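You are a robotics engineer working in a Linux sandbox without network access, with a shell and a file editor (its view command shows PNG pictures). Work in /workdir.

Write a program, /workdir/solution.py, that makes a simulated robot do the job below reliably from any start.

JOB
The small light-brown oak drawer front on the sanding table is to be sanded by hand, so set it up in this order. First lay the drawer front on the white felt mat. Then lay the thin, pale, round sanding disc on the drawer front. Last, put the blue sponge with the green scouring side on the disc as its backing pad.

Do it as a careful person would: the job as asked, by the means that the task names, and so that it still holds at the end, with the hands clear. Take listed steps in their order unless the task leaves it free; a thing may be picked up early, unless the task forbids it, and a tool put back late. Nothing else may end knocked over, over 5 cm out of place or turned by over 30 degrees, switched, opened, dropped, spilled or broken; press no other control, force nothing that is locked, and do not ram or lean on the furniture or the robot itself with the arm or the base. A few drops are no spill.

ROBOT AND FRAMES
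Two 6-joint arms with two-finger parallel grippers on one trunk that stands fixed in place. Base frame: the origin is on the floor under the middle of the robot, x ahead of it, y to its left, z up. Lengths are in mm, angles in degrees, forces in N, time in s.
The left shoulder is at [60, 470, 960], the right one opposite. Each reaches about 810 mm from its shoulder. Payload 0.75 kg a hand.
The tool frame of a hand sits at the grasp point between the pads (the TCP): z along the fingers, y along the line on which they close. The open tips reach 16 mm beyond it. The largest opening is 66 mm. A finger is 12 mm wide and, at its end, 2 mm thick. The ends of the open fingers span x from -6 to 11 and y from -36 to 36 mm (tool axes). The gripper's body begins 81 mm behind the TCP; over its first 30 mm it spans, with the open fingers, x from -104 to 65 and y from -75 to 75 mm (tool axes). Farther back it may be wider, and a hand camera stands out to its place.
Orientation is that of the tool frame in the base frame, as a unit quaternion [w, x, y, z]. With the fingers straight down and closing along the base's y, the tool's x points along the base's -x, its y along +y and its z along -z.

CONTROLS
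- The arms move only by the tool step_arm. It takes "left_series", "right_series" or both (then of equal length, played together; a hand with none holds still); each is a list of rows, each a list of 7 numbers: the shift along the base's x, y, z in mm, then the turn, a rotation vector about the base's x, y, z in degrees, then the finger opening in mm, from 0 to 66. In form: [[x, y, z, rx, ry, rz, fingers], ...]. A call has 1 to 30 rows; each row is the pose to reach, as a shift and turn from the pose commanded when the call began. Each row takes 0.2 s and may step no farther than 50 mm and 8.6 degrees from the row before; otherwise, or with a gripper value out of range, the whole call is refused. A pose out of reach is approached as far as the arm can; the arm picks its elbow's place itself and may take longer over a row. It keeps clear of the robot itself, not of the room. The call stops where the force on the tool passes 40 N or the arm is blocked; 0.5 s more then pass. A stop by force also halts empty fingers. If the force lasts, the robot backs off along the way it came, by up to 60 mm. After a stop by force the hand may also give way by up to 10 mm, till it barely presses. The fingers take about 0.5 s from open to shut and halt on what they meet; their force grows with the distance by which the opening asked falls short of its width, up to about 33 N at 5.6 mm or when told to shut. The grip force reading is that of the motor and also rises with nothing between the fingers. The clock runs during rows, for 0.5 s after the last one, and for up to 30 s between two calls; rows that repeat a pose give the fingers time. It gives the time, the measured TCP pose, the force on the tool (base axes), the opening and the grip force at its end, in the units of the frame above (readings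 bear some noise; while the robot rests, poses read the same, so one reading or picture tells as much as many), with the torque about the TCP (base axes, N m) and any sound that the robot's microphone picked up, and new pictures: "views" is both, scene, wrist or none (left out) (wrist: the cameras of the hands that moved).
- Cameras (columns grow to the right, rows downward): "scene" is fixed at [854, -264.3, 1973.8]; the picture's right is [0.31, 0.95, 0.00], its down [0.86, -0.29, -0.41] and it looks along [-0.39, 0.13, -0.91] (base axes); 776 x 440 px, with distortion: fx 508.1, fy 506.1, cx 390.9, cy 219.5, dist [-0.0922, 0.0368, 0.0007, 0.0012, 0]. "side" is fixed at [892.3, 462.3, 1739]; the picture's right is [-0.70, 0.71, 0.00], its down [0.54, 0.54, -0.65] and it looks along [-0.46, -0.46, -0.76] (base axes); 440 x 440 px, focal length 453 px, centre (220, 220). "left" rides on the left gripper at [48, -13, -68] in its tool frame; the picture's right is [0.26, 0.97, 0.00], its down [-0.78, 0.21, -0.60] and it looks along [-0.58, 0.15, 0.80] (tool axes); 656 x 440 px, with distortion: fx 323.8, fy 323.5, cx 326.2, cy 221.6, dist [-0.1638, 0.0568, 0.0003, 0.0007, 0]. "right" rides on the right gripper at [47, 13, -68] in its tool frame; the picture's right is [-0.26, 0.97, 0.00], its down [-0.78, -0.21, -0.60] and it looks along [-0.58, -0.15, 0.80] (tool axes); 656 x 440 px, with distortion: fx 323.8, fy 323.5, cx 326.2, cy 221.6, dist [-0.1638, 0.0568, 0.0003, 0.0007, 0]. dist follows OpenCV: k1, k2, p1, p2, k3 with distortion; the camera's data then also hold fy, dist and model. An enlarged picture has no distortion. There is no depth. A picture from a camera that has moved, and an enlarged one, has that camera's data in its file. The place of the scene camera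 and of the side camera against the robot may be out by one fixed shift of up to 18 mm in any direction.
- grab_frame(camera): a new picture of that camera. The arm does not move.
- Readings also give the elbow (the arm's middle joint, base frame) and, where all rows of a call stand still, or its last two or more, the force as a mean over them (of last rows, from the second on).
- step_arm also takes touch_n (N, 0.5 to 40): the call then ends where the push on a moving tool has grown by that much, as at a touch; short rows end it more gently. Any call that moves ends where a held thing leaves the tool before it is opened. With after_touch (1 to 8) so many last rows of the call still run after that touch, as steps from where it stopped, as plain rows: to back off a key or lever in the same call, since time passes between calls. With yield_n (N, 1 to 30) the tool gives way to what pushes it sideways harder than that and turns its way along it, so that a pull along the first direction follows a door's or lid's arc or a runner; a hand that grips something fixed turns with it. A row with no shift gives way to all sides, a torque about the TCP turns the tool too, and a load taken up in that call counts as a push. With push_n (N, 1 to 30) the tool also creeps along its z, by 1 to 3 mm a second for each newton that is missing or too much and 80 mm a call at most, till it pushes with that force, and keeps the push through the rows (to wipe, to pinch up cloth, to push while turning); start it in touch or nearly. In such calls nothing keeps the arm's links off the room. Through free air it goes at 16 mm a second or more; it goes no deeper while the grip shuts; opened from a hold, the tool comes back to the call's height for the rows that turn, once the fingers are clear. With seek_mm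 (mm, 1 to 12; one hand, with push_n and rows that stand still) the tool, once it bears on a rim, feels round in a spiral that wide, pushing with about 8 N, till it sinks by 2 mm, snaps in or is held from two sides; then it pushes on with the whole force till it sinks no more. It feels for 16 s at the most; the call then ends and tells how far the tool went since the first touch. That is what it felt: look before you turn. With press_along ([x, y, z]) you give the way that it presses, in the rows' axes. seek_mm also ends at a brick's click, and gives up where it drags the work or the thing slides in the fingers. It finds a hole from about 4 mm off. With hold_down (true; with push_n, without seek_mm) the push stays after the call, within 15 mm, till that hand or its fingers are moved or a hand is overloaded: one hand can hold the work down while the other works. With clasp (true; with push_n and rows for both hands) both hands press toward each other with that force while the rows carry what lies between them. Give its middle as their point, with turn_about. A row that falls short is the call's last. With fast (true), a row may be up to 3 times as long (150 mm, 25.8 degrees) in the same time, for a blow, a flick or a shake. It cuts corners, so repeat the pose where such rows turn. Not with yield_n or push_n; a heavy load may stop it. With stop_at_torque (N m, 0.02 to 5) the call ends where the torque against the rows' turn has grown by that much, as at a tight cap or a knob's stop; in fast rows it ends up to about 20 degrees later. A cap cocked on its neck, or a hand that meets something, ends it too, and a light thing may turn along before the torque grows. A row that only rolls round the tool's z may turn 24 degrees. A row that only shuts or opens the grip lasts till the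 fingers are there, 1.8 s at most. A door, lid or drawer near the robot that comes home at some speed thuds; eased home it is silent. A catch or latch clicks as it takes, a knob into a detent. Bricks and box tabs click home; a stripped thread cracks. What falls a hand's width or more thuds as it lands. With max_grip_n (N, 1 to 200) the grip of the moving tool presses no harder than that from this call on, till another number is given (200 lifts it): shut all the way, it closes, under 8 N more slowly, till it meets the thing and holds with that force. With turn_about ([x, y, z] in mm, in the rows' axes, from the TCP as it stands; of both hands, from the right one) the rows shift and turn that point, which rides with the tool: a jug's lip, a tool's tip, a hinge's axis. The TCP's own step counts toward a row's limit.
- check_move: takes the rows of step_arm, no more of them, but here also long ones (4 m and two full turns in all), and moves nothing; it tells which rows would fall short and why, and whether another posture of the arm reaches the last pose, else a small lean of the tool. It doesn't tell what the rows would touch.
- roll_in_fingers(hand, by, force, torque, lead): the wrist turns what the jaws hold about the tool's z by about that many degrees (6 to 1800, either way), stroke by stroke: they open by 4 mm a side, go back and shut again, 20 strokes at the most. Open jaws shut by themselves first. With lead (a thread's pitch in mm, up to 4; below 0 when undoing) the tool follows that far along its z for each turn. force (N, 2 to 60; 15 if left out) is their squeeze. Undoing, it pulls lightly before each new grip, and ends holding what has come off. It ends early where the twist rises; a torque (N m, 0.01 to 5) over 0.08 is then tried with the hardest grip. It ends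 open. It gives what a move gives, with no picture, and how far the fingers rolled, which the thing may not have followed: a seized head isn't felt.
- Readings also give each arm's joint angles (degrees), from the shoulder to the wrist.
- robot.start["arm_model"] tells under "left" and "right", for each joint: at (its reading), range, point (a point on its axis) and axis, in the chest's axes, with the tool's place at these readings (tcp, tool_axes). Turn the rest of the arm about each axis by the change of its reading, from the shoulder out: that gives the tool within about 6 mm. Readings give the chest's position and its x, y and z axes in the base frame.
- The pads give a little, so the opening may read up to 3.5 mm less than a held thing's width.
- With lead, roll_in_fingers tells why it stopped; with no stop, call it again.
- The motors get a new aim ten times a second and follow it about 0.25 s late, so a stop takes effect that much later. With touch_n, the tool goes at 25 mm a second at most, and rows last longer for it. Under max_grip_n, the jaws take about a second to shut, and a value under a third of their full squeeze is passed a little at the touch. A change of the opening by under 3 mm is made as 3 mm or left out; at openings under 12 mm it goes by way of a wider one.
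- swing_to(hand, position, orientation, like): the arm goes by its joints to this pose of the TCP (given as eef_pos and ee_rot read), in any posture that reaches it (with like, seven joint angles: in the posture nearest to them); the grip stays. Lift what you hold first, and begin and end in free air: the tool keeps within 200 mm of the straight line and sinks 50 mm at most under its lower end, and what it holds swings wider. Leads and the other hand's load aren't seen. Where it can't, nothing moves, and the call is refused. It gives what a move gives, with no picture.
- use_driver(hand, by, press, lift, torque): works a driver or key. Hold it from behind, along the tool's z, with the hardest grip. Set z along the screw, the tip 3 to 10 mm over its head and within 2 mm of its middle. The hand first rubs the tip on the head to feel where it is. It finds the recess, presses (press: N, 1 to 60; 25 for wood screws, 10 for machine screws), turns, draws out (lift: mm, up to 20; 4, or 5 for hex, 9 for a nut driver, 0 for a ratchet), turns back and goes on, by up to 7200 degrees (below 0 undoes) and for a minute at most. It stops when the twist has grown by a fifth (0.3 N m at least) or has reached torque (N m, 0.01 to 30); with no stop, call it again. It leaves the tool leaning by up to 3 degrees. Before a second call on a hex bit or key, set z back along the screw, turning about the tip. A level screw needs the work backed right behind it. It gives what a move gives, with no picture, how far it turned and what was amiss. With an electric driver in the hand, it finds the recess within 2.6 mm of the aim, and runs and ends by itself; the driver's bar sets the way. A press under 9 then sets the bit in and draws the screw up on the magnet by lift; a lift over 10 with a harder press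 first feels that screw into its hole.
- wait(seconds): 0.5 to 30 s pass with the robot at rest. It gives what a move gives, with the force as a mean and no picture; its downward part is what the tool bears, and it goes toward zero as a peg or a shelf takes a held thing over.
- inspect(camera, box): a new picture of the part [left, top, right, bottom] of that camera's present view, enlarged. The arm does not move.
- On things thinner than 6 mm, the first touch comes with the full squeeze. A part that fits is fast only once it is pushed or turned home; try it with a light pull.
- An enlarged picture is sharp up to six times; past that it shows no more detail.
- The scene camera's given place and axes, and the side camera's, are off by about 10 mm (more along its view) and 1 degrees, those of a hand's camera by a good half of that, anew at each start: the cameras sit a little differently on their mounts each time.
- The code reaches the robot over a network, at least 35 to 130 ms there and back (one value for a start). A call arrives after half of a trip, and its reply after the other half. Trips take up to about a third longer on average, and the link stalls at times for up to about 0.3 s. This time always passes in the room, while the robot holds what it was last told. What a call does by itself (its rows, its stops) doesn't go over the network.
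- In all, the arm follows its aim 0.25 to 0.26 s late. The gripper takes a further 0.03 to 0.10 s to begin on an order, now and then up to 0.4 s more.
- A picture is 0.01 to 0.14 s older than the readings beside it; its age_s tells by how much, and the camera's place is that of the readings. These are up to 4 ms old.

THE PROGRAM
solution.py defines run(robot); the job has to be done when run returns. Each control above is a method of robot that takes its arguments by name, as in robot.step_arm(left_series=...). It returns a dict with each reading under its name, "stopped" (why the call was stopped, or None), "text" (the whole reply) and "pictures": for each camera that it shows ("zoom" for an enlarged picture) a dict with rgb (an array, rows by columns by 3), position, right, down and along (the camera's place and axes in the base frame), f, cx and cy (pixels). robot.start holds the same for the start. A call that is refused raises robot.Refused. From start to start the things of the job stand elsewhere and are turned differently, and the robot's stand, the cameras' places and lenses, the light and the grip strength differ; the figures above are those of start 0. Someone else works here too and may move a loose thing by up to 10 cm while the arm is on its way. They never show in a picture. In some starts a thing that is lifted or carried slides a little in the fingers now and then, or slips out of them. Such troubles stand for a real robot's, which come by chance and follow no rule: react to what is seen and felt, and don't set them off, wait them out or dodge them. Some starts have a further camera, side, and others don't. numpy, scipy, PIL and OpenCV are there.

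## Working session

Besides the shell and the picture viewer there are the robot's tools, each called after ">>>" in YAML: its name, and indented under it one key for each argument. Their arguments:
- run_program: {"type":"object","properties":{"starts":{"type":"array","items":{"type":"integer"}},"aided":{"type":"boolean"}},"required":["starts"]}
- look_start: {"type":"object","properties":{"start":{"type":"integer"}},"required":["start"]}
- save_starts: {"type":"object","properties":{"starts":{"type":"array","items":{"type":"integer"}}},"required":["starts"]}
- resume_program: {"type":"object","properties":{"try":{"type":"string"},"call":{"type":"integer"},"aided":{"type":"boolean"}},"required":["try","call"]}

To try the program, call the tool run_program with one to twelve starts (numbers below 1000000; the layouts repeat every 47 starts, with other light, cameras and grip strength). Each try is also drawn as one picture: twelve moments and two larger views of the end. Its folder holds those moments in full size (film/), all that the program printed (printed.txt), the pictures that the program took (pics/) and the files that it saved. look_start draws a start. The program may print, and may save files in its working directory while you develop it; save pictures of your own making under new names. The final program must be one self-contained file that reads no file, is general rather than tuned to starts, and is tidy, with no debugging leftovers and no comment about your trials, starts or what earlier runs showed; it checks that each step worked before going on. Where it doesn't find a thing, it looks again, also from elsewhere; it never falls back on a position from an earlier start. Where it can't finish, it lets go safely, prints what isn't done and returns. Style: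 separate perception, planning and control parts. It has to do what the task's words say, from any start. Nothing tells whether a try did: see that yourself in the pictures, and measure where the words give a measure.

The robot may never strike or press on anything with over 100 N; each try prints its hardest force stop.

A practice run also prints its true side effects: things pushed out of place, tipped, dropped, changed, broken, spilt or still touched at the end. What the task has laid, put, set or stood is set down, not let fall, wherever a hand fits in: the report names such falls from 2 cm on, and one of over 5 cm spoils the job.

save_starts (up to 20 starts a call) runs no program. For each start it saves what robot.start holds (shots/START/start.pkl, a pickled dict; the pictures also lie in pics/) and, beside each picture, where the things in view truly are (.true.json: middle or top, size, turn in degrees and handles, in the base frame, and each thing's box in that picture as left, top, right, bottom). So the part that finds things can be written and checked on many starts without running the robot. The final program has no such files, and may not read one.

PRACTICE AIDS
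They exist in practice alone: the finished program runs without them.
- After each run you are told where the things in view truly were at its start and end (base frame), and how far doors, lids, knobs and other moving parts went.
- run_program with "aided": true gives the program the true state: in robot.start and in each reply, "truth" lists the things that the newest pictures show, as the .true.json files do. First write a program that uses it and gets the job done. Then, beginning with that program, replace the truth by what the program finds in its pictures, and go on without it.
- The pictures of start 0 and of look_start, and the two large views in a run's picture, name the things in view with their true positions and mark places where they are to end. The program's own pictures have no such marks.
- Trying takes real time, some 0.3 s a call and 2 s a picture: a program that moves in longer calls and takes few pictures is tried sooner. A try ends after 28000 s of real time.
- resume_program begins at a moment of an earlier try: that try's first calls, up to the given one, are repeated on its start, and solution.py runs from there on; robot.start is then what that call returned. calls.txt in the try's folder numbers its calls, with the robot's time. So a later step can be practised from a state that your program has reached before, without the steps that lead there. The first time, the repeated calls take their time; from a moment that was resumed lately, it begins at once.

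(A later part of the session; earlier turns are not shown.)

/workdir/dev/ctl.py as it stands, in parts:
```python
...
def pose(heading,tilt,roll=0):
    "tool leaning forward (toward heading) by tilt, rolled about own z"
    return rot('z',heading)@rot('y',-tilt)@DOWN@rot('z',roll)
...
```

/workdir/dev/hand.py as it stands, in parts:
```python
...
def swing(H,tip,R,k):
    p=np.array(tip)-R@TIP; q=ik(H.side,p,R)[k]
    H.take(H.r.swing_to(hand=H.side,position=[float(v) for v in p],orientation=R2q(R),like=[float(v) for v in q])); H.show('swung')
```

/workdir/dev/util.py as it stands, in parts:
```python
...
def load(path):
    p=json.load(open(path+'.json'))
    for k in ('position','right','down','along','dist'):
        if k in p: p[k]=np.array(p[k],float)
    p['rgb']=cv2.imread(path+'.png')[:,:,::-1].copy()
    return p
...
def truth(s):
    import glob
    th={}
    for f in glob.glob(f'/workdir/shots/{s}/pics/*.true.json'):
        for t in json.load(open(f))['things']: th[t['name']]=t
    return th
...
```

View /workdir/dev/t.png

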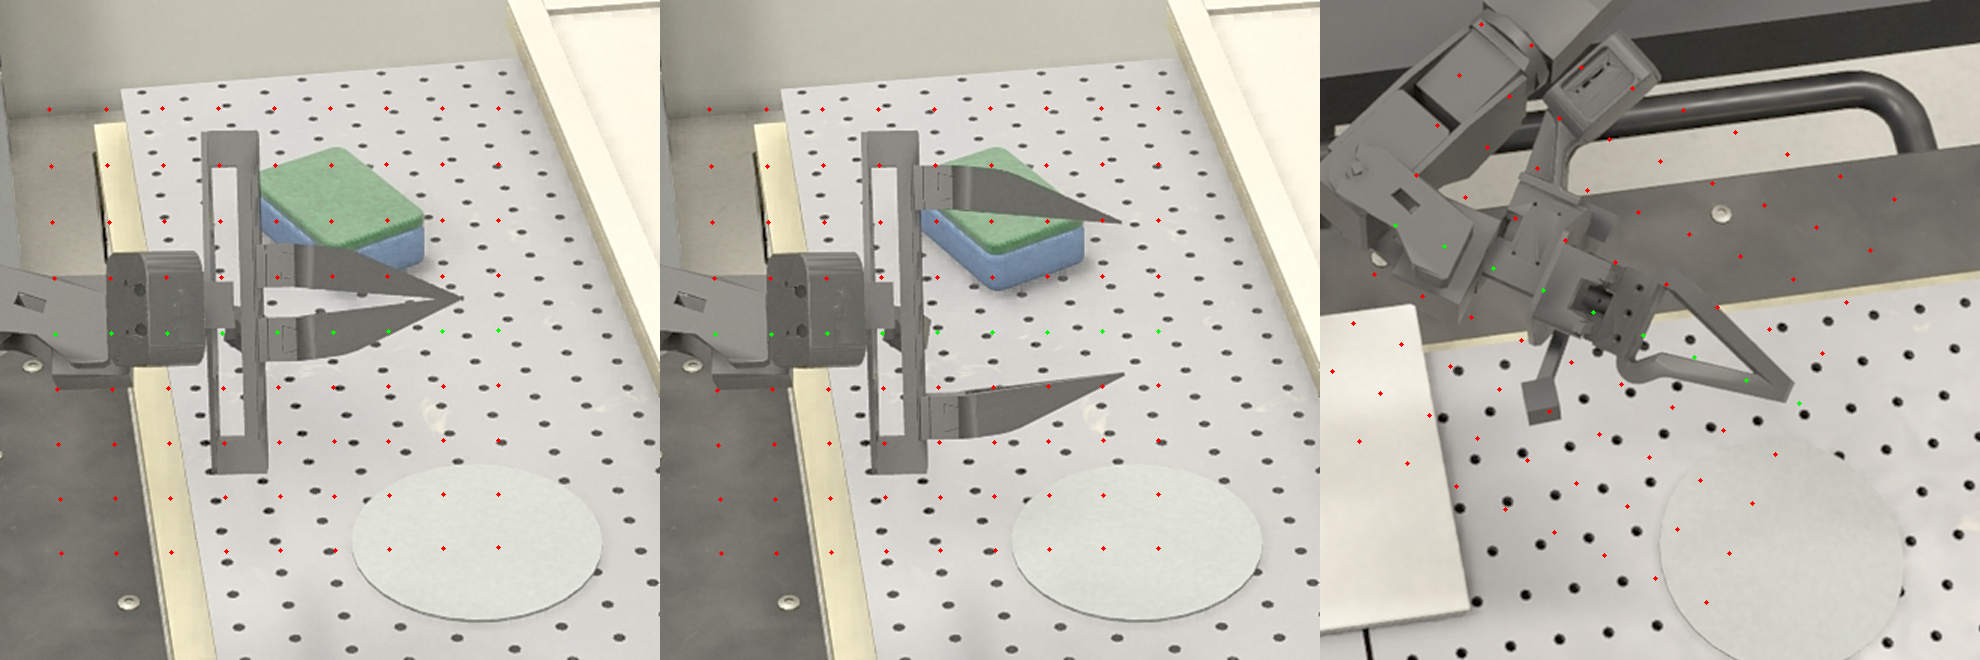

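```bash
mkdir -p /workdir/src; cd /workdir/src; cat > p1.py <<'E'
"""Sets up a drawer front for hand sanding: front on the mat, disc on the front, sponge on the disc.

All places are in the table frame (mm): x inward from the table's front edge, y to the left of
the seam between its two perforated panels, z up from its top. Its axes are those of the base.
The holes of the table top serve every camera as a calibration target.
"""
from dataclasses import dataclass, replace
from itertools import product

import cv2
import numpy as np
from scipy.ndimage import map_coordinates
from scipy.optimize import least_squares
from scipy.spatial import cKDTree
from scipy.spatial.transform import Rotation


# ======================================================================================
# Geometry
# ======================================================================================

UP = np.array([0.0, 0.0, 1.0])

SIZES = {"front": (300, 150, 21), "mat": (172, 152, 8), "disc": (125, 125, 2), "sponge": (90, 60, 31)}
RIM_WIDTH, RIM_HEIGHT = 18, 5


def turn(vector):
    """Rotation matrix of a rotation vector in degrees."""
    return Rotation.from_rotvec(np.asarray(vector, float), degrees=True).as_matrix()


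def turn_of(matrix):
    """Rotation vector in degrees of a rotation matrix."""
    return Rotation.from_matrix(matrix).as_rotvec(degrees=True)


def yawed(angle):
    return turn(angle * UP)


def wrapped(angle, period=360):
    return (angle + period / 2) % period - period / 2


def bearing(vector):
    return np.degrees(np.arctan2(vector[1], vector[0]))


def norm(vector):
    return np.linalg.norm(vector, axis=-1)


@dataclass(frozen=True)
class Thing:
    """A level box or disc: the middle of its underside and the direction of its long side."""
    name: str
    place: np.ndarray
    yaw: float = 0.0

    @property
    def size(self):
        return np.array(SIZES[self.name], float)

    @property
    def top(self):
        return self.place[2] + self.size[2]

    def point(self, local):
        return self.place + np.asarray(local, float) @ yawed(self.yaw).T

    def local(self, points):
        return (points - self.place) @ yawed(self.yaw)

    def gap(self, points):
        """Level distance of points from the outline, negative inside it."""
        flat = self.local(points)[..., :2]
        if self.name == "disc":
            return norm(flat) - self.size[0] / 2
        beyond = abs(flat) - self.size[:2] / 2
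        return norm(np.maximum(beyond, 0)) + np.minimum(beyond.max(axis=-1), 0)

    def outline(self):
        """Points round the underside's edge and their outward normals."""
        if self.name == "disc":
            angles = np.radians(np.arange(0, 360, 6))
            normals = np.c_[np.cos(angles), np.sin(angles), 0 * angles]
            return self.place + normals * self.size[0] / 2, normals
        points, normals = [], []
        for axis, sign in product((0, 1), (-1, 1)):
            normal, along = sign * np.eye(3)[axis], np.eye(3)[1 - axis]
            span = self.size[1 - axis] / 2 - 9
            for offset in np.linspace(-span, span, int(min(span / 2.5, 22))):
                points.append(normal * self.size[axis] / 2 + along * offset)
                normals.append(normal)
        return self.point(points), np.array(normals) @ yawed(self.yaw).T


# ======================================================================================
# Perception
# ======================================================================================

ROW_PITCH, HOLE_PITCH = 25.5, 25.6
HOLES = np.array([[ROW_PITCH * (row + 0.5), y, 0.0] for row in range(28) for k in range(28)
                  for y in (-8.6 - 25.89 * (k + row % 2 / 2), 21.2 + 25.32 * (k - row % 2 / 2))])
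HOLE_TREE = cKDTree(HOLES)
HOLE_SHIFTS = np.array([[ROW_PITCH * row, HOLE_PITCH * k / 2, 0.0] for row in range(-4, 5)
                        for k in range(-8, 9) if (row + k) % 2 == 0])
ROUGH_ORIGIN = np.array([450.0, 0.0, 920.0])    # where the search for the table begins (base frame)
WORK_AREA = (-170, 400, -620, 720)

# One finger's edges that its hand camera sees (tool frame; y from the finger's inner face).
FINGER_EDGE = np.array([[14.2, 12.6, -8.1], [10.2, 0.05, 15.7], [0.0, -0.15, 15.1], [-8.6, 2.3, -7.8]])


@dataclass(frozen=True)
class View:
    """A picture with its camera's axes and position, and the colour that the table has in it."""
    picture: dict
    axes: np.ndarray
    position: np.ndarray
    white: np.ndarray = None

    @classmethod
    def of(cls, picture):
        axes = np.array([picture[key] for key in ("right", "down", "along")], float).T
        return cls(picture, Rotation.from_matrix(axes).as_matrix(), np.array(picture["position"], float))

    @property
    def lens(self):
        p = self.picture
        matrix = np.array([[p["f"], 0, p["cx"]], [0, p.get("fy", p["f"]), p["cy"]], [0, 0, 1.0]])
        return matrix, np.array(p.get("dist", np.zeros(5)), float)

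    def moved(self, shift, angles=(0, 0, 0)):
        return replace(self, axes=turn(angles) @ self.axes, position=self.position + shift)

    def project(self, points):
        matrix, (k1, k2, p1, p2, k3) = self.lens
        seen = (points - self.position) @ self.axes
        x, y = (np.clip(seen[..., i] / np.maximum(seen[..., 2], 1e-3), -3, 3) for i in (0, 1))
        r2 = np.minimum(x * x + y * y, 4)
        gain = 1 + k1 * r2 + k2 * r2 ** 2 + k3 * r2 ** 3
        bent = np.stack([x * gain + 2 * p1 * x * y + p2 * (r2 + 2 * x * x),
                         y * gain + p1 * (r2 + 2 * y * y) + 2 * p2 * x * y], axis=-1)
        return bent * np.diag(matrix)[:2] + matrix[:2, 2]

    def rays(self, pixels):
        flat = cv2.undistortPointsIter(pixels.reshape(-1, 1, 2), *self.lens, None, None, (3, 30, 1e-4))
        return np.c_[flat.reshape(-1, 2), np.ones(len(pixels))]

    def on_table(self, rays):
        ways = rays @ self.axes.T
        return self.position - ways * (self.position[2] / np.minimum(ways[:, 2:], -1e-3))

    def colours(self, points):
        """Colours at a two-dimensional array of points; black outside the picture."""
        pixels = self.project(points).astype(np.float32)
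        return cv2.remap(self.picture["rgb"].astype(np.float32), pixels, None, cv2.INTER_LINEAR)

    def shows(self, points):
        pixels = self.project(points)
        return np.all((pixels > 1) & (pixels < np.array(self.picture["rgb"].shape[1::-1]) - 2), axis=-1)


def level_grid(area, height, step):
    x, y = np.meshgrid(np.arange(area[0], area[1], step), np.arange(area[2], area[3], step), indexing="ij")
    return np.stack([x, y, np.full(x.shape, height)], axis=-1).astype(float)


def round_kernel(size):
    return cv2.getStructuringElement(cv2.MORPH_ELLIPSE, (size, size))


def find_holes(view, area):
    """Camera rays to the dark spots on a light ground within an area of the table's plane."""
    grid = level_grid(area, 0, 1)
    grey = view.colours(grid).mean(axis=2)
    smooth = cv2.GaussianBlur(grey, (0, 0), 1)
    ground = cv2.morphologyEx(smooth, cv2.MORPH_CLOSE, round_kernel(17))
    depth = cv2.GaussianBlur(1 - grey / (ground + 1), (0, 0), 2)
    ring = round_kernel(19)
    ring[3:-3, 3:-3] &= 1 - round_kernel(13)
    peaks = (depth == cv2.dilate(depth, np.ones((11, 11)))) & (depth > 0.18)
    peaks &= (cv2.erode(smooth, ring) > 0.72 * ground) & (ground > 60)
    i, j = np.array(np.nonzero(peaks[9:-9, 9:-9])) + 9
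    if len(i) == 0:
        return np.zeros((0, 3))
    points = grid[i, j]
    for axis, (before, after) in enumerate([(depth[i - 1, j], depth[i + 1, j]), (depth[i, j - 1], depth[i, j + 1])]):
        points[:, axis] += (before - after) / (2 * (before + after - 2 * depth[i, j]) - 1e-9)
    return view.rays(view.project(points))


def fit_camera(prior, view, rays, points):
    """Robust fit of a camera's pose to rays and their points, held loosely to a prior pose."""
    focal = view.picture["f"]
    weights = np.repeat([0.01, 0.05], 3)
    for spread in (2, 2, 0.5, 0.5, 0.5, 0.5):
        offsets = points - view.position
        seen = offsets @ view.axes
        misses = focal * (seen[:, :2] / seen[:, 2:] - rays[:, :2])
        slopes = np.zeros((len(points), 2, 3))
        slopes[:, 0, 0] = slopes[:, 1, 1] = focal / seen[:, 2]
        slopes[:, :, 2] = -focal * seen[:, :2] / seen[:, 2:] ** 2
        slopes = slopes @ view.axes.T
        slopes = np.concatenate([-slopes, np.radians(np.cross(slopes, offsets[:, None]))], axis=2)
        trust = 1 / np.sqrt(1 + (norm(misses) / spread) ** 2)
        strayed = np.r_[view.position - prior.position, turn_of(view.axes @ prior.axes.T)]
        system = np.vstack([(slopes * trust[:, None, None]).reshape(-1, 6), np.diag(weights)])
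        step = np.linalg.lstsq(system, -np.r_[(misses * trust[:, None]).ravel(), weights * strayed], rcond=None)[0]
        view = view.moved(step[:3], step[3:])
    return view, norm(misses)


def snap_to_holes(prior, view, rays, stages):
    """Match and fit in stages of (rays to use, tolerance); gives the view and how many holes agree."""
    misses = np.zeros(0)
    for chosen, tolerance in stages:
        distances, nearest = HOLE_TREE.query(view.on_table(rays))
        matched = chosen & (distances < tolerance)
        if matched.sum() >= 2:
            view, misses = fit_camera(prior, view, rays[matched], HOLES[nearest[matched]])
    return view, int((misses < 1).sum())


def settle_on_holes(view, rays):
    """Fit a view that is nearly right to all its holes, and note the table's colour between them."""
    view, count = snap_to_holes(view, view, rays, [(True, 6), (True, 3), (True, 2)])
    between = view.on_table(rays)[:, None] + [[0, 12, 0], [0, -12, 0]]
    return replace(view, white=np.median(view.colours(between).reshape(-1, 3), axis=0) + 1), count


def grow_on_holes(prior, rays):
    """The camera's pose up to a whole shift of the hole pattern, grown outward from a few holes."""
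    if len(rays) < 12:
        return None
    spots = prior.on_table(rays)
    company = np.array([len(near) for near in cKDTree(spots).query_ball_point(spots, 45)])
    inside = (spots[:, 0] > 0) & (abs(spots[:, 1]) < 650)
    best, most = None, 11
    for seed in np.argsort(norm(spots - prior.position) / 60 - np.minimum(company, 8) - 9 * inside)[:16:4]:
        away = norm(spots - spots[seed])
        stages = [(away < reach, tolerance) for reach, tolerance in
                  ((32, 7), (58, 6), (90, 5), (140, 4), (220, 3), (350, 2.5), (2000, 2))]
        start = prior.moved(HOLES[HOLE_TREE.query(spots[seed])[1]] - spots[seed])
        view, count = snap_to_holes(prior, start, rays, stages)
        if count > most:
            best, most = view, count
        if most > 0.8 * len(rays):
            break
    return best


def register_fixed_camera(picture):
    """A fixed camera's view in the table frame: the first row marks the edge, the best fit the seam."""
    prior = View.of(picture).moved(-ROUGH_ORIGIN)
    rays = find_holes(prior, (-150, 560, -700, 700))
    view = grow_on_holes(prior, rays)
    if view is None:
        return None
    rows = view.on_table(rays)[:, 0] / ROW_PITCH - 0.5
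    rows, counts = np.unique(np.round(rows[abs(rows - np.round(rows)) < 0.1]), return_counts=True)
    first = rows[np.argmax(counts >= 8)]
    trials = [settle_on_holes(view.moved([-first * ROW_PITCH, (k + first % 2 / 2) * HOLE_PITCH, 0]), rays)
              for k in range(-9, 10)]
    return max(trials, key=lambda trial: trial[1])[0]


def register_hand_camera(prior, landmarks):
    """A hand camera's view in the table frame. Of the poses that the holes allow, it takes the one
    in which the landmarks lie where they are known to be, else the one nearest to the prior."""
    x, y = prior.position[:2] + 120 * prior.axes[:2, 2]
    rays = find_holes(prior, (x - 260, x + 260, y - 260, y + 260))
    view = grow_on_holes(prior, rays)
    if view is None:
        return None
    view, _ = settle_on_holes(view, rays)
    strays = norm((view.position + HOLE_SHIFTS - prior.position)[:, :2])
    shifts = HOLE_SHIFTS[np.argsort(strays)[:19]]
    merits = np.array([sum(edge_evidence(view.moved(shift), thing) for thing in landmarks) for shift in shifts])
    best, second = np.argsort(-merits)[:2]
    confirmed = merits[best] > max(1.3 * merits[second], 12)
    view, count = settle_on_holes(view.moved(shifts[best if confirmed else 0]), rays)
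    return (view, confirmed) if count >= 12 else None


def likeness(name, colours, white):
    """How much each colour looks like the named thing, from 0 to 1."""
    logs = np.log((colours + 1) / white)
    red, blue, light = logs[..., 0] - logs[..., 1], logs[..., 2] - logs[..., 1], logs.mean(axis=-1)

    def ramp(value, low, high):
        return np.clip((value - low) / (high - low), 0, 1)

    if name == "front":
        return ramp(red, 0.04, 0.16) * ramp(red - blue, 0.15, 0.55) * ramp(light, -2.2, -1.6)
    if name == "sponge":
        return ramp(red, -0.05, -0.3) * ramp(light, -2.0, -1.5)
    if name == "mat":
        return ramp(light, -0.05, 0.2) * ramp(np.hypot(red, blue), 0.2, 0.12)
    return ramp(np.hypot(red + 0.032, blue + 0.036), 0.05, 0.012) * ramp(light, -0.8, -0.5)


def edge_profiles(view, thing, offsets):
    """Likeness across a thing's silhouette, at offsets outward from each outline point in view."""
    points, normals = thing.outline()
    turned_away = ((view.position - points) * normals).sum(axis=1) < 0
    points = points + np.outer(turned_away, thing.size[2] * UP)
    across = points[:, None] + offsets[:, None] * normals[:, None]
    colours = np.mean([view.colours(across + k * np.cross(normals, UP)[:, None]) for k in range(-3, 4)], axis=0)
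    shown = view.shows(across).all(axis=1)
    return points[shown], normals[shown], likeness(thing.name, colours, view.white)[shown]


def edge_evidence(view, thing):
    """Roughly the number of outline points at which the picture has the thing's edge."""
    _, _, profiles = edge_profiles(view, thing, np.array([-5.0, -3.0, 3.0, 5.0]))
    return (profiles @ [0.5, 0.5, -0.5, -0.5]).sum()


def edge_offsets(view, thing, reach):
    """Outline points, normals and how far outward of each the picture has the thing's edge."""
    offsets = np.arange(-reach - 4, reach + 4.1, 0.5)
    points, normals, profiles = edge_profiles(view, thing, offsets)
    if len(points) == 0:
        return points, normals, np.zeros(0)
    drops = cv2.filter2D(profiles, -1, np.r_[np.ones(6), 0, -np.ones(6)][None] / 6)[:, 8:-8]
    weights = np.maximum(drops - 0.8 * drops.max(axis=1, keepdims=True), 0) + 1e-9
    weights *= abs(np.arange(drops.shape[1]) - drops.argmax(axis=1)[:, None]) <= 5
    found = drops.max(axis=1) > 0.3
    return points[found], normals[found], (weights @ offsets[8:-8] / weights.sum(axis=1))[found]


def fit_outline(views, thing):
    """Slide and turn a thing onto its edges in the views. Gives the thing, the share of its outline
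    that agrees, and how firmly the weakest direction is held (in outline points)."""
    radius = thing.size[0] / 2
    for reach in (12, 8, 4, 3):
        points, normals, offsets = map(np.concatenate, zip(*(edge_offsets(view, thing, reach) for view in views)))
        if len(points) < 8:
            return thing, 0.0, 0.0
        slopes = np.c_[normals[:, :2], np.cross(points - thing.place, normals)[:, 2] / radius]
        step = least_squares(lambda s: np.r_[slopes @ s - offsets, 0.05 * s], np.zeros(3),
                             loss="cauchy", f_scale=reach / 4).x
        thing = replace(thing, place=thing.place + [*step[:2], 0], yaw=thing.yaw + np.degrees(step[2] / radius))
    agreeing = slopes[abs(slopes @ step - offsets) < 2, :2]
    share = len(agreeing) / len(thing.outline()[0]) / len(views)
    return thing, share, np.linalg.eigvalsh(agreeing.T @ agreeing)[0]


def rough_places(view, name, height):
    """The best few matches of a thing's shape, anywhere in the work area, at a height."""
    step = 4
    size = SIZES[name]
    grid = level_grid(WORK_AREA, height + size[2] / 2, step)
    fine = view.colours(level_grid(WORK_AREA, height + size[2] / 2, step / 2))
    colours = cv2.resize(cv2.blur(fine, (3, 3)), grid.shape[1::-1], interpolation=cv2.INTER_NEAREST)
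    image = likeness(name, colours, view.white)
    half = step * int(np.hypot(*size[:2]) / 2 / step + 7)
    window = level_grid((-half, half + 1, -half, half + 1), 0, step)
    yaws = [0] if name == "disc" else range(-90, 90, 6)
    matches = []
    for yaw in yaws:
        gaps = Thing(name, np.zeros(3), yaw).gap(window)
        inner, outer = (gaps < -2) & (gaps > -30), (gaps > 4) & (gaps < 22)
        matches.append(cv2.filter2D(image, -1, inner / inner.sum() - outer / outer.sum(), borderType=0))
    best, which = np.max(matches, axis=0), np.argmax(matches, axis=0)
    peaks = np.argwhere((best == cv2.dilate(best, np.ones((21, 21)))) & (best > 0.15))
    peaks = sorted(peaks, key=lambda at: -best[tuple(at)])[:2]
    return [Thing(name, np.r_[grid[i, j, :2], height], yaws[which[i, j]]) for i, j in peaks]


def locate_camera_on_hand(view, opening):
    """A hand camera's pose in the tool frame, fitted to the outline of the open fingers."""
    points, ahead = [], []
    for sign in (-1, 1):
        corners = (FINGER_EDGE + [0, opening / 2, 0]) * [1, sign, 1]
        for start, end in zip(corners[1:], corners[:-1]):
            line = start + np.linspace(0.12, 0.88, 13)[:, None] * (end - start)
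            points.append(line)
            ahead.append(line + sign * 0.02 * (end - start))
    points, ahead = np.vstack(points), np.vstack(ahead)

    def drawn(candidate):
        pixels = candidate.project(points)
        along = candidate.project(ahead) - pixels
        return pixels, along[:, ::-1] * [1, -1] / norm(along)[:, None]

    def grey(pixels, blur):
        image = cv2.GaussianBlur(view.picture["rgb"].mean(axis=2), (0, 0), blur)
        return map_coordinates(image, [pixels[..., 1], pixels[..., 0]], order=1)

    shifts = np.array(list(product(np.arange(-18, 18.1, 1.5), repeat=3)))
    pixels, normals = view.project(points[::2] - shifts[:, None]), drawn(view)[1][::2]
    contrast = (grey(pixels + 3 * normals, 2) - grey(pixels - 3 * normals, 2)).mean(axis=1)
    change = np.r_[shifts[contrast.argmax()], 0, 0, 0]
    for reach in (6, 4, 3):
        pixels, normals = drawn(view.moved(change[:3], change[3:]))
        offsets = np.arange(-reach, reach + 0.1, 0.25)
        rises = np.gradient(grey(pixels[:, None] + offsets[:, None] * normals[:, None], 0.7), axis=1)
        weights = np.maximum(rises - rises.max(axis=1, keepdims=True) / 2, 0) + 1e-9
        weights *= abs(offsets - offsets[rises.argmax(axis=1)][:, None]) < 2
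        edges = pixels + normals * (weights @ offsets / weights.sum(axis=1))[:, None]

        def misses(c):
            across = ((view.moved(c[:3], c[3:]).project(points) - edges) * normals).sum(axis=1)
            return np.r_[across, c * np.repeat([0.1, 1.3], 3)]

        fit = least_squares(misses, change, loss="soft_l1", f_scale=0.6)
        change = fit.x
    return view.moved(change[:3], change[3:]) if np.median(abs(fit.fun)) < 0.5 else None
E
cat > ../dev/e.py <<'E'
import sys; sys.path[:0]=['/workdir/dev','/workdir/src']
from p1 import *; import util, pickle, time
np.set_printoptions(precision=1,suppress=True,linewidth=160)
def truths(s):
    t=util.truth(s); g=lambda k:[x for n,x in t.items() if k in n][0]
    m=g('mat')['centre']; org=np.array([m[0]-61.5,m[1]+22,920.]); o={}
    for k,n in (('front','oak'),('mat','mat'),('disc','disc'),('sponge','sponge')):
        x=g(n); yaw=x.get('yaw',0)
        if k=='mat': yaw+=90
        if k=='sponge':
            C=np.array(x['corners'])[:,:2]; e=[C[1]-C[0]+C[2]-C[3],C[2]-C[1]+C[3]-C[0]]; yaw=bearing(max(e,key=norm))
        o[k]=Thing(k,np.r_[np.array(x['centre'][:2])-org[:2],0],yaw)
    return org,o
if __name__=='__main__':
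  V={}
  for s in range(34):
    org,T=truths(s); st=util.start(s)
    for cam in ('scene','side'):
        t0=time.time(); v=register_fixed_camera(st['pictures'][cam]); t1=time.time()
        if v is None: print(s,cam,'NONE'); continue
        V[s,cam]=v; out=[]
        for k in T:
            c=[fit_outline([v],t) for t in rough_places(v,k,0)]
            if not c: out.append(f'{k} none'); continue
            c.sort(key=lambda x:-x[1]); t,sh,fi=c[0]; e=t.place-T[k].place
            out.append(f'{k[0]} {e[0]:5.1f} {e[1]:5.1f} {0 if k=="disc" else wrapped(t.yaw-T[k].yaw,180):4.1f} {sh:.2f} {c[1][1] if len(c)>1 else 0:.2f}')
        print(s,cam[:2],(st['pictures'][cam]['position']-v.position-org).round().astype(int),'|'.join(out),f'{t1-t0:.1f} {time.time()-t1:.1f}')
  pickle.dump(V,open('/workdir/dev/views2.pkl','wb'))
E
cd ..; python dev/e.py
```

```text
0 sc [12 -4  3] f  -5.3  -1.5  0.3 0.66 0.27|m  -0.4   1.3  0.0 0.67 0.50|d  -1.1   0.3  0.0 0.90 0.00|s   0.2   2.9  0.0 0.68 0.00 0.5 0.6
0 si [8 6 6] f  -2.0  -1.1  0.4 0.50 0.38|m  -5.1  -3.6 -0.1 0.50 0.28|d  -1.0   0.6  0.0 0.95 0.12|s  -4.1   2.2 -0.1 0.50 0.00 0.4 0.5
1 sc [  2  36 -12] f  -0.1 -26.0  0.5 1.00 0.38|m  -2.7 -24.8 -0.0 0.86 0.50|d  -1.1 -24.8  0.0 0.93 0.18|s  -1.8 -22.8  0.1 1.00 0.00 0.3 0.6
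1 si [-11  12   1] f  -1.9  -0.2  0.7 0.52 0.19|m   0.2  -0.5  0.2 0.50 0.50|d  -0.5  -0.7  0.0 0.57 0.12|s   8.5 -24.0 17.1 0.00 0.00 0.4 0.5
2 sc [-16  17 -18] f   0.0  -0.3 -0.2 0.73 0.38|m  -2.8   0.1  0.1 0.75 0.31|d  -1.4   0.8  0.0 0.82 0.00|s  -1.6   2.8 -0.1 0.98 0.00 0.5 0.6
2 si [-11  20   5] f  -2.2  -0.3  0.0 0.72 0.34|m  -0.4  -0.1  0.1 0.50 0.14|d  -1.1  -0.1  0.0 0.80 0.00|s   6.4 -17.3 -89.6 0.27 0.00 0.3 0.5
3 sc [-10  17   2] f  -5.9 -25.6 -0.4 0.65 0.33|m  -4.3 -26.0  0.2 0.75 0.50|d  -1.3 -25.0  0.0 0.95 0.00|s  -3.1 -23.4 -0.1 0.70 0.00 0.3 0.6
3 si [-12  -5  12] f  -1.9  -0.9 -0.0 0.85 0.35|m  -1.4   0.3  0.0 0.75 0.50|d  -0.7   0.6  0.0 0.70 0.12|s  -8.1  21.5 -0.8 0.52 0.00 0.4 0.6
4 sc [-7  1  9] f  -4.8   0.3  0.2 0.70 0.36|m  -1.6  -0.3  0.1 1.00 0.50|d  -1.2   0.4  0.0 0.97 0.10|s  -2.8   2.7  0.1 0.55 0.00 0.4 0.6
4 si [-12  11  -4] f  -2.1   0.7  0.1 0.80 0.38|m  -0.3  -0.3  0.2 0.75 0.50|d   2.2  -1.4  0.0 0.45 0.00|s  -2.4   1.8 -0.5 1.00 0.00 0.4 0.6
5 sc [  2 -11  -7] f  -2.2  -0.1  0.0 0.70 0.32|m  -1.6  -0.4 -0.0 0.89 0.50|d   1.2   1.2  0.0 0.68 0.00|s  -0.6   3.5  0.5 0.77 0.00 0.5 0.6
5 si [  6 -13   5] f  -2.3  -0.4  0.2 0.64 0.38|m  -0.5  -0.3  0.1 0.50 0.50|d  -1.9   0.5  0.0 0.80 0.00|s  -2.0   2.4  0.2 0.95 0.00 0.4 0.5
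6 sc [-4  6 -5] f  -0.0  -0.1  0.2 0.78 0.31|m  -2.1   0.6 -0.0 1.00 0.30|d  -1.5   0.5  0.0 0.78 0.00|s  -1.5   3.4 -0.3 1.00 0.00 0.3 0.6
6 si [-18   0  -1] f  -1.5  -1.7  0.2 0.61 0.39|m  -0.6  -0.5 -0.0 0.75 0.07|d  -0.4   0.2  0.0 0.58 0.00|s  17.5   4.0 87.0 0.36 0.00 0.5 0.6
7 sc [  3 -21   1] f  -0.7   0.4 -0.5 0.69 0.35|m  -1.0  -0.1  0.0 1.00 0.32|d  -0.3  -1.2  0.0 0.47 0.00|s  -0.3   3.2  1.0 0.98 0.00 0.4 0.6
7 si [ -4 -10  -5] f  -1.8  -1.0 -0.3 0.72 0.38|m  -0.1  -0.2  0.2 0.75 0.50|d   0.8  -0.7  0.0 0.32 0.00|s  -0.5   4.0  0.6 0.80 0.00 0.4 0.6
8 sc [-9 35  8] f  -0.1 -25.4  0.0 0.81 0.35|m  -1.6 -25.6  0.0 1.00 0.50|d  -0.2 -23.8  0.0 0.60 0.00|s   2.4 -23.5 -0.5 0.68 0.00 0.6 0.6
8 si [-6  8  7] f  -3.0   0.1  0.1 0.56 0.38|m  -8.3   1.1 -0.1 0.58 0.50|d  -3.1  -1.5  0.0 0.40 0.00|s  11.0 -14.8 89.9 0.41 0.00 0.4 0.6
9 sc [-3 -8  6] f  -0.2   0.2 -0.3 1.00 0.38|m  -3.1   0.0  0.3 0.81 0.50|d  -1.2   0.4  0.0 0.95 0.00|s  -3.3   2.3  0.0 0.73 0.00 0.4 0.6
9 si [ -3 -12   1] f  -3.4  -0.2 -0.4 0.74 0.36|m  -1.0  -0.0  0.4 0.75 0.50|d  -0.7  -0.3  0.0 0.53 0.10|s  -2.7   1.8  1.2 1.00 0.00 0.4 0.6
10 sc [ 13  15 -16] f  -0.6   0.2 -0.3 0.72 0.36|m  -3.0  -0.0  0.1 0.85 0.50|d  -0.2   0.3  0.0 0.78 0.00|s  -0.5   3.5  0.4 0.80 0.00 0.3 0.6
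10 si [ 4 17  2] f  -3.3  -1.1 -0.5 0.74 0.38|m  -1.3  -4.0  0.0 0.75 0.50|d  -1.0   1.3  0.0 0.75 0.00|s  -2.2  -1.2  0.2 0.50 0.00 0.4 0.6
11 sc [-17   4   2] f  -4.1   0.9  0.2 0.69 0.36|m  -3.3  -0.1  0.2 0.76 0.50|d  -0.9   0.6  0.0 0.87 0.00|s  -2.7   2.4 -2.4 0.61 0.00 0.4 0.6
11 si [-8  8 10] f  -2.7   0.7  0.0 0.68 0.36|m  -0.3   2.0 -0.0 0.67 0.50|d  -2.0  -0.4  0.0 0.50 0.17|s  12.3  17.7 89.2 0.36 0.00 0.4 0.6
12 sc [ -7 -18 -10] f  -2.0  -0.5 -0.0 0.74 0.33|m  -1.1  -0.1  0.0 1.00 0.50|d  -0.5   0.1  0.0 0.63 0.00|s   1.4   2.2  0.2 0.77 0.00 0.5 0.6
12 si [ 10 -11   7] f  -3.5  -0.3 -0.1 0.73 0.38|m  -6.4  -2.7 -0.0 0.50 0.50|d  -1.2  -0.1  0.0 0.77 0.23|s  -2.2   3.6  0.5 0.70 0.00 0.4 0.6
13 sc [10 -3  7] f  -5.0  -0.4  0.0 0.65 0.38|m  -2.6  -0.0 -0.0 0.95 0.31|d  -1.4   0.9  0.0 0.78 0.00|s  -1.1   2.3  1.5 0.80 0.00 0.4 0.6
13 si [ 9 10 10] f  -1.5  -0.0 -0.4 0.67 0.38|m  -1.6  -6.3 -0.0 0.75 0.00|d  -1.2   0.7  0.0 0.95 0.17|s  -2.9   0.3  0.0 0.50 0.00 0.4 0.5
14 sc [-2 -7  7] f  -5.4  -0.4 -0.0 0.62 0.36|m  -1.8   0.1  0.1 1.00 0.50|d  -1.2   0.4  0.0 1.00 0.00|s  -0.6   3.4  0.3 0.98 0.00 0.3 0.6
14 si [ -5 -11  -2] f  -6.7  -0.3 -0.6 0.62 0.35|m  -1.2  -0.5 -0.1 0.53 0.25|d  -1.0   0.6  0.0 0.85 0.12|s  -2.0  -0.5  0.1 0.64 0.00 0.5 0.6
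15 sc [ 0 -6 -8] f   0.9   1.2 -0.6 0.75 0.36|m  -1.1  -0.0  0.1 0.83 0.50|d  -1.0   0.7  0.0 0.93 0.18|s  -2.8   2.2 -0.3 0.82 0.00 0.3 0.6
15 si [-6 -7  1] f  -2.1   1.0 -0.9 0.72 0.38|m  -0.0  -1.1  0.2 0.74 0.50|d  -0.9  -0.4  0.0 0.48 0.25|s  -2.7   1.8 -1.6 0.77 0.00 0.3 0.6
16 sc [  1   2 -18] f  -0.7  -0.3 -0.1 0.90 0.34|m  -3.6  -0.1  0.0 0.75 0.50|d   0.0   0.4  0.0 0.90 0.15|s  -1.5   3.5  0.4 0.73 0.00 0.5 0.6
16 si [10 13 -4] f  -1.3   0.0 -0.1 0.48 0.08|m  -4.4  -0.5  0.0 0.45 0.45|d   0.1  -1.4  0.0 0.48 0.20|s   3.5  24.5  1.0 0.52 0.00 0.4 0.6
17 sc [10 11  1] f  -1.1   0.4 -0.7 0.84 0.38|m  -1.6  -0.7  0.2 1.00 0.50|d  -1.2   0.8  0.0 0.75 0.00|s  -3.0   3.6 -0.1 0.50 0.00 0.3 0.5
17 si [11  2  2] f  -2.4   0.0 -0.5 0.55 0.38|m  -4.8   5.8  0.1 0.50 0.50|d  -2.1   2.3  0.0 0.67 0.22|s  -1.3  22.0  4.3 0.43 0.00 0.3 0.6
18 sc [2 0 2] f   0.4  -0.2  0.0 0.77 0.34|m  -3.6   0.8 -0.0 0.69 0.50|d  -1.3  -0.2  0.0 0.70 0.00|s  -2.1   2.6 -0.3 0.77 0.00 0.4 0.6
18 si [ -3 -18   3] f  -2.8  -0.0 -0.1 0.66 0.36|m  -0.8  -4.1  0.0 0.50 0.50|d  -1.2   1.1  0.0 0.95 0.15|s  -2.9  -0.7 -0.3 0.55 0.00 0.4 0.5
19 sc [15 -6  4] f  -5.0   2.2 -0.1 0.67 0.34|m  -3.2   0.5  0.1 0.76 0.50|d  -1.0   0.6  0.0 0.85 0.00|s  -1.7   3.5  0.6 0.98 0.00 0.3 0.6
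19 si [11 -2  1] f  -2.7  -0.2 -0.1 0.73 0.38|m -11.0   0.2  0.1 0.75 0.50|d  -4.3   1.6  0.0 0.42 0.15|s -23.0  13.6 -6.3 0.30 0.00 0.3 0.6
20 sc [12 21  9] f  -2.7   0.1 -0.4 0.91 0.36|m  -1.1  -1.0  0.1 1.00 0.50|d  -1.0   1.3  0.0 0.77 0.00|s  -2.5   0.9  0.1 0.50 0.00 0.4 0.6
20 si [-6  6 -5] f  -2.4   1.4 -0.6 0.66 0.35|m 261.6 179.5 90.0 0.50 0.49|d  -1.3  -1.2  0.0 0.50 0.00|s  -3.2   3.1 -0.4 0.68 0.00 0.4 0.5
21 sc [12  8 10] f  -0.8 -25.5  0.2 0.83 0.36|m  -2.6 -25.7 -0.0 1.00 0.50|d  -1.1 -25.1  0.0 0.85 0.00|s  -1.5 -24.0 -0.4 0.68 0.00 0.3 0.6
21 si [  1 -18 -10] f  -2.3  -0.6  0.3 0.70 0.28|m  -6.6  -2.8 -0.0 0.50 0.50|d  -1.3   1.3  0.0 0.85 0.20|s  -6.0   2.8 -0.1 0.50 0.00 0.4 0.5
22 sc [ 1  7 -5] f  -0.9   0.6  0.1 0.81 0.38|m  -3.4  -0.2  0.2 0.75 0.47|d  -1.1   0.7  0.0 0.83 0.17|s  -1.2   3.6  0.5 0.75 0.00 0.4 0.5
22 si [10 -6  0] f  -4.1  -0.5 -0.0 0.53 0.38|m  -0.2  -4.2 -0.1 0.49 0.26|d  -2.8   0.5  0.0 0.65 0.30|s  -8.5  22.0 -89.2 0.41 0.00 0.3 0.5
23 sc [-25  15   7] f  -1.9 -26.2  0.3 0.78 0.38|m  -1.3 -25.7 -0.0 0.95 0.50|d  -0.9 -24.9  0.0 0.90 0.23|s  -2.7 -21.8  0.2 0.55 0.00 0.5 0.6
23 si [-14  11  -5] f  -2.2  -0.2  0.2 0.69 0.36|m  -0.8   4.2  0.1 0.50 0.50|d  -0.8   0.3  0.0 0.78 0.00|s  -1.9   2.3  0.3 0.95 0.00 0.4 0.6
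24 sc [-17  14  11] f  -0.7 -25.5  0.0 0.76 0.38|m  -2.8 -25.8  0.1 0.90 0.30|d  -1.0 -24.8  0.0 0.92 0.00|s  -2.5 -21.9  0.1 0.50 0.00 0.4 0.5
24 si [-10  -2  -1] f  -2.3  -1.7  0.1 0.70 0.38|m  -6.4  -0.1  0.1 0.75 0.15|d  -0.4   0.0  0.0 0.58 0.00|s  -2.1   2.8  0.1 0.89 0.00 0.3 0.5
25 sc [ -8  -6 -15] f  -5.5  -1.1  0.0 0.64 0.38|m  -1.1   1.4  0.0 0.70 0.50|d  -0.8   0.1  0.0 0.95 0.00|s  -2.8   1.9  0.1 0.70 0.00 0.3 0.6
25 si [  0 -10  -4] f  -1.0  -0.2 -0.6 0.90 0.12|m  -8.1  -5.1 -0.1 0.50 0.45|d  -2.0  -0.0  0.0 0.97 0.00|s  11.0  17.4 89.9 0.41 0.00 0.4 0.6
26 sc [10  2 -6] f  -0.5  -0.0 -0.2 0.74 0.36|m  -3.1   0.3  0.1 0.81 0.30|d  -1.5   0.7  0.0 0.70 0.00|s  -1.5   3.1  0.1 1.00 0.00 0.3 0.6
26 si [  9 -12   6] f  -3.0  -1.0 -0.9 0.62 0.38|m  -0.9  -5.6 -0.1 0.50 0.00|d  -0.7   1.1  0.0 0.93 0.00|s  -1.0   1.1 -0.2 0.59 0.00 0.3 0.5
27 sc [ -8 -24   9] f  -5.4   2.9  0.5 0.58 0.30|m  -1.3   0.6 -0.0 1.00 0.25|d  -0.5  -0.2  0.0 0.58 0.00|s  -0.3   2.9 -0.4 0.91 0.00 0.5 0.6
27 si [ -9 -15   2] f  -2.8  -0.1  0.5 0.73 0.38|m -10.1   0.0  0.1 0.74 0.28|d  -3.7   1.1  0.0 0.52 0.17|s   5.2  21.2 -88.9 0.41 0.00 0.3 0.5
28 sc [-6 17 -5] f  -1.3  -1.0  0.0 0.60 0.36|m  -1.4   0.9  0.1 0.86 0.50|d  -0.7   1.9  0.0 0.50 0.00|s  -1.4   3.3  0.5 1.00 0.00 0.4 0.5
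28 si [-2  9  1] f  -2.3  -1.3 -0.4 0.51 0.14|m  -6.5  -9.4  0.1 0.50 0.50|d  -0.8   1.1  0.0 0.83 0.17|s  -1.3   0.8 -0.6 0.75 0.00 0.3 0.6
29 sc [-7  5 -6] f   0.2  -0.1 -0.2 0.73 0.36|m  -1.6   0.7 -0.0 1.00 0.50|d  -1.3   0.6  0.0 0.80 0.00|s  -1.4   3.2 -0.5 1.00 0.00 0.3 0.5
29 si [-7 -6 -4] f  -3.5   0.4 -0.4 0.74 0.38|m  -7.2   0.3  0.2 0.75 0.50|d  -1.5   0.6  0.0 0.58 0.23|s  -2.2   1.2 -1.8 0.84 0.00 0.4 0.6
30 sc [-7 -1  3] f   0.3  -0.1  0.0 0.68 0.31|m  -1.8   0.4  0.0 1.00 0.30|d  -1.7   0.2  0.0 0.63 0.00|s  -1.9   3.3  0.1 0.59 0.00 0.4 0.6
30 si [-12  -1   1] f  -3.5  -2.0 -0.1 0.65 0.34|m  -1.3  -4.4 -0.1 0.65 0.22|d  -1.4   0.6  0.0 0.95 0.23|s   0.3   1.4  0.5 0.82 0.00 0.3 0.5
31 sc [  5 -15  16] f  -5.0   1.8  0.3 0.65 0.32|m  -1.3   0.6  0.1 1.00 0.50|d  -0.8   0.5  0.0 0.72 0.00|s  -0.7   3.3 -0.8 0.91 0.00 0.5 0.6
31 si [-19  -3   1] f  23.2 -10.5 -0.1 0.61 0.30|m  24.3 -19.0 -0.1 0.62 0.50|d  24.1 -12.4  0.0 0.83 0.00|s  26.1 -12.8 -0.1 0.50 0.00 0.3 0.5
32 sc [-1  8 -7] f  -5.5  -0.4 -0.1 0.73 0.36|m  -1.3   0.6 -0.0 1.00 0.31|d  -0.3   0.8  0.0 0.73 0.00|s  -1.3   2.9 -0.6 1.00 0.00 0.3 0.5
32 si [2 9 1] f  -2.3  -1.5 -0.2 0.58 0.38|m  -0.5  -3.4 -0.0 0.50 0.36|d  -1.0   0.4  0.0 0.97 0.00|s  -2.4   0.1 -0.1 0.93 0.00 0.4 0.6
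33 sc [ 7 34  8] f  -2.1 -26.2  0.0 0.89 0.38|m  -1.3 -25.7  0.1 1.00 0.50|d  -1.3 -24.3  0.0 0.98 0.12|s  -0.7 -22.1  0.3 0.89 0.00 0.3 0.5
33 si [10  1  5] f  -5.4  -0.7  0.1 0.50 0.38|m  -4.0   4.7  0.1 0.51 0.50|d  -1.2  -0.6  0.0 0.70 0.00|s  -0.9   3.1  1.6 0.80 0.00 0.4 0.6
```

```bash
cd /workdir; cat > dev/f.py <<'E'
from e import *
def draw(v,t,half=None,px=330,mode='rgb'):
    u=v.project(t.place+[0,0,t.size[2]/2]); h=(half or t.size[0]*0.62+14)*v.picture['f']/norm(v.position-t.place); k=px/(2*h)
    M=np.array([[k,0,px/2-k*u[0]],[0,k,px/2-k*u[1]]]); rgb=v.picture['rgb']
    if mode!='rgb': rgb=np.repeat((likeness(t.name,cv2.GaussianBlur(rgb.astype(np.float32),(0,0),.8),v.white)*255).astype(np.uint8)[...,None],3,2)
    im=cv2.warpAffine(rgb,M,(px,px),flags=cv2.INTER_CUBIC)[:,:,::-1].copy()
    P,N,O=edge_offsets(v,t,8)
    for X,c in ((P,(0,0,255)),(P+N*O[:,None],(255,0,0))):
        for q in v.project(X): cv2.circle(im,tuple(int(round(x)) for x in M@np.r_[q,1]),1,c,-1)
    return im
if __name__=='__main__':
    V=pickle.load(open('/workdir/dev/views2.pkl','rb')); rows=[]
    for s,cam in ((0,'scene'),(19,'side')):
        org,T=truths(s)
        for mode in ('rgb','l'): rows.append(np.hstack([draw(V[s,cam],t,mode=mode) for t in T.values()]))
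    cv2.imwrite('/workdir/dev/t.png',np.vstack(rows))
E
python dev/f.py
```

```text
(no output)
```

View /workdir/dev/t.png

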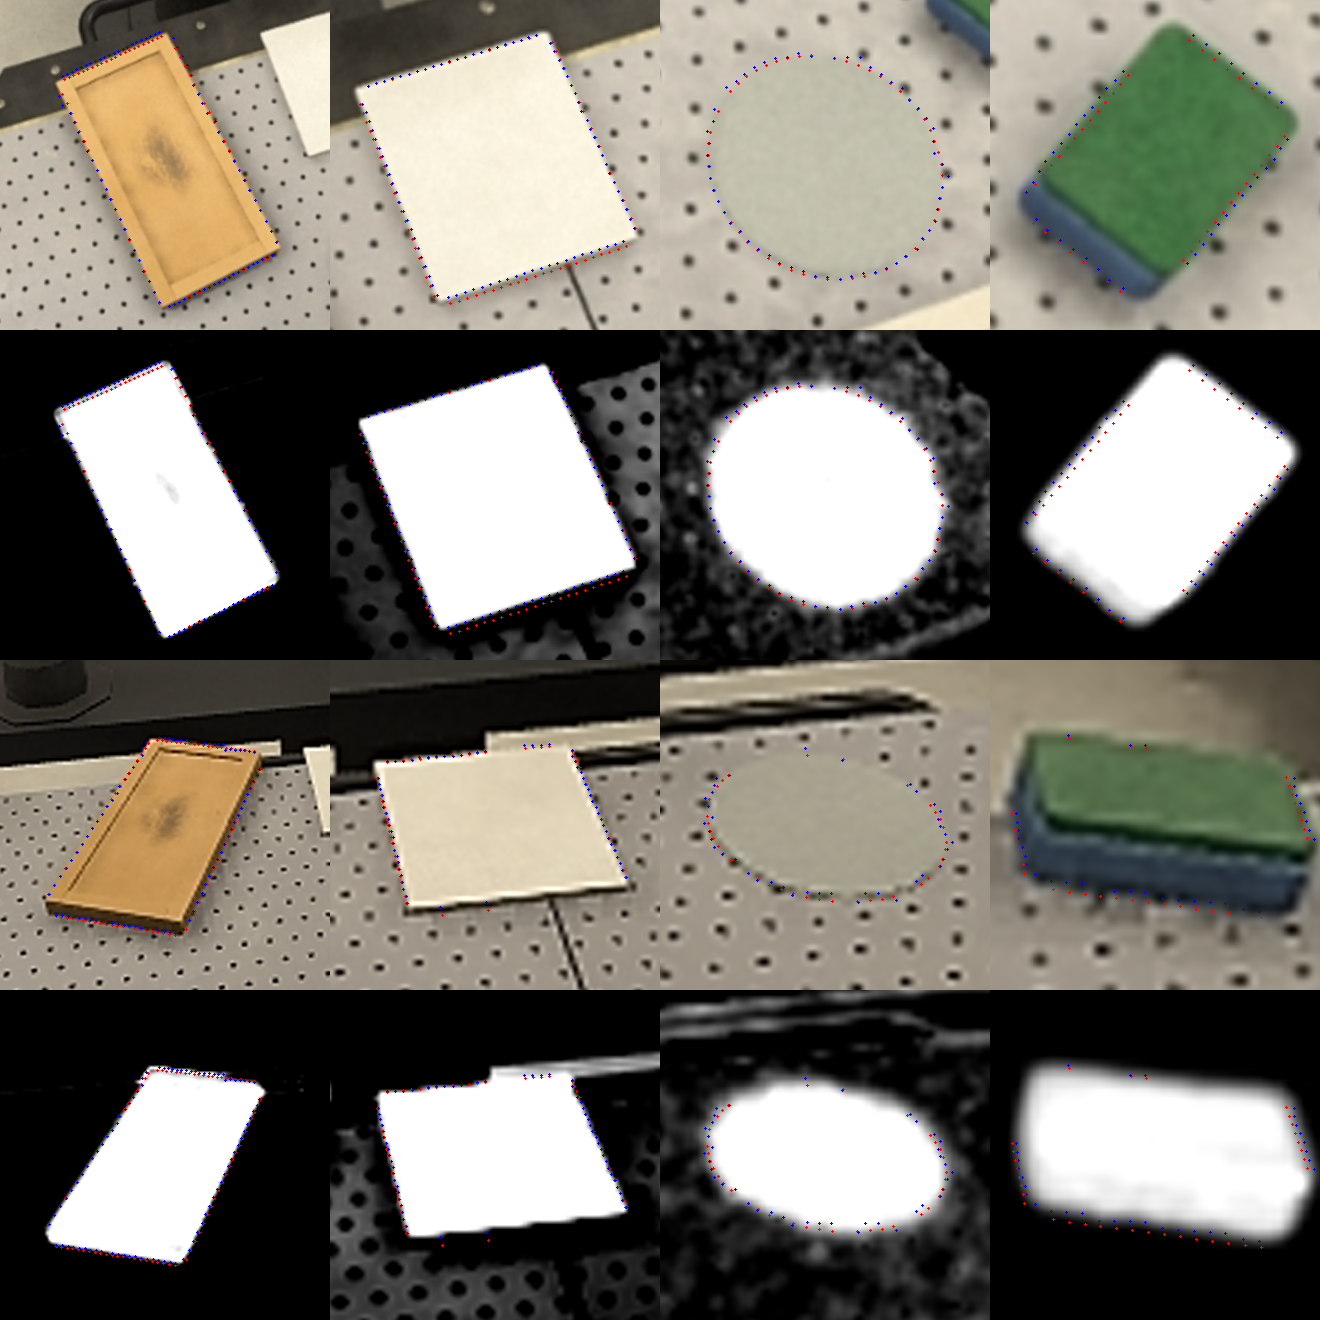

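```bash
cd /workdir; python - <<'E'
import sys; sys.path[:0]=['/workdir/dev']
from e import *
V=pickle.load(open('/workdir/dev/views2.pkl','rb'))
for s in range(34):
    v=V[s,'scene']; org,T=truths(s); d=v.position-T['mat'].place
    ok=v.shows(np.array([[x,y,0.] for x in (-90,60,250) for y in (-450,-250,0,300,600)])).reshape(3,5).astype(int)
    print(s,v.position.round().astype(int),'el',round(np.degrees(np.arcsin(d[2]/norm(d)))),'az',round(bearing(d)),' '.join(''.join(map(str,r)) for r in ok),end=' | ' if s%2==0 else '\n')
E
```

```text
0 [ 393 -318 1050] el 67 az -42 11111 11111 11111 | 1 [ 239 -282 1111] el 74 az -56 11111 11111 11111
2 [ 251 -111 1169] el 80 az -25 11111 11111 11111 | 3 [ 455 -113 1113] el 70 az -13 11111 11111 11111
4 [ 163  -48 1140] el 85 az -14 11111 11111 11111 | 5 [ -52  137 1068] el 80 az 126 11111 11111 11111
6 [ 239 -224 1131] el 77 az -49 11111 11111 11111 | 7 [  51 -155 1197] el 84 az -94 11111 11111 11111
8 [ 154  -48 1117] el 85 az -16 11111 11111 11111 | 9 [ 319  -97 1120] el 77 az -16 11111 11111 11111
10 [ 280 -146 1155] el 78 az -30 11111 11111 11111 | 11 [ 287  -56 1120] el 78 az -9 11111 11111 11111
12 [ -45 -181 1190] el 81 az -124 11111 11111 11111 | 13 [ 225 -106 1123] el 81 az -27 11111 11111 11111
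14 [ 164 -163 1137] el 81 az -54 11111 11111 11111 | 15 [ 245  -17 1159] el 81 az 2 11111 11111 11111
16 [ 352  -67 1151] el 76 az -9 11111 11111 11111 | 17 [ 154  166 1093] el 79 az 64 11111 11111 11110
18 [ 343 -318 1106] el 70 az -46 11111 11111 11111 | 19 [ 293 -235 1163] el 75 az -43 11111 11111 11111
20 [  -2  305 1080] el 73 az 101 11111 11111 11111 | 21 [ 223   37 1138] el 81 az 20 11111 11111 11111
22 [ 314   -9 1151] el 78 az 3 11111 11111 11111 | 23 [ 230    4 1067] el 81 az 9 11111 11111 11111
24 [ 245  -75 1103] el 80 az -16 11111 11111 11111 | 25 [ 344 -351 1061] el 68 az -49 11111 11111 11111
26 [ 293 -217 1126] el 75 az -40 11111 11111 11111 | 27 [ 151 -210 1134] el 80 az -65 11111 11111 11111
28 [  25 -230 1045] el 79 az -100 11111 11111 11111 | 29 [ 201 -177 1182] el 80 az -48 11111 11111 11111
30 [ 200 -260 1102] el 76 az -60 11111 11111 11111 | 31 [ 189 -203 1024] el 78 az -55 11111 11111 11111
32 [ 214 -242 1150] el 77 az -55 11111 11111 11111 | 33 [-118  -86 1124] el 80 az -160 11111 11111 11111
```

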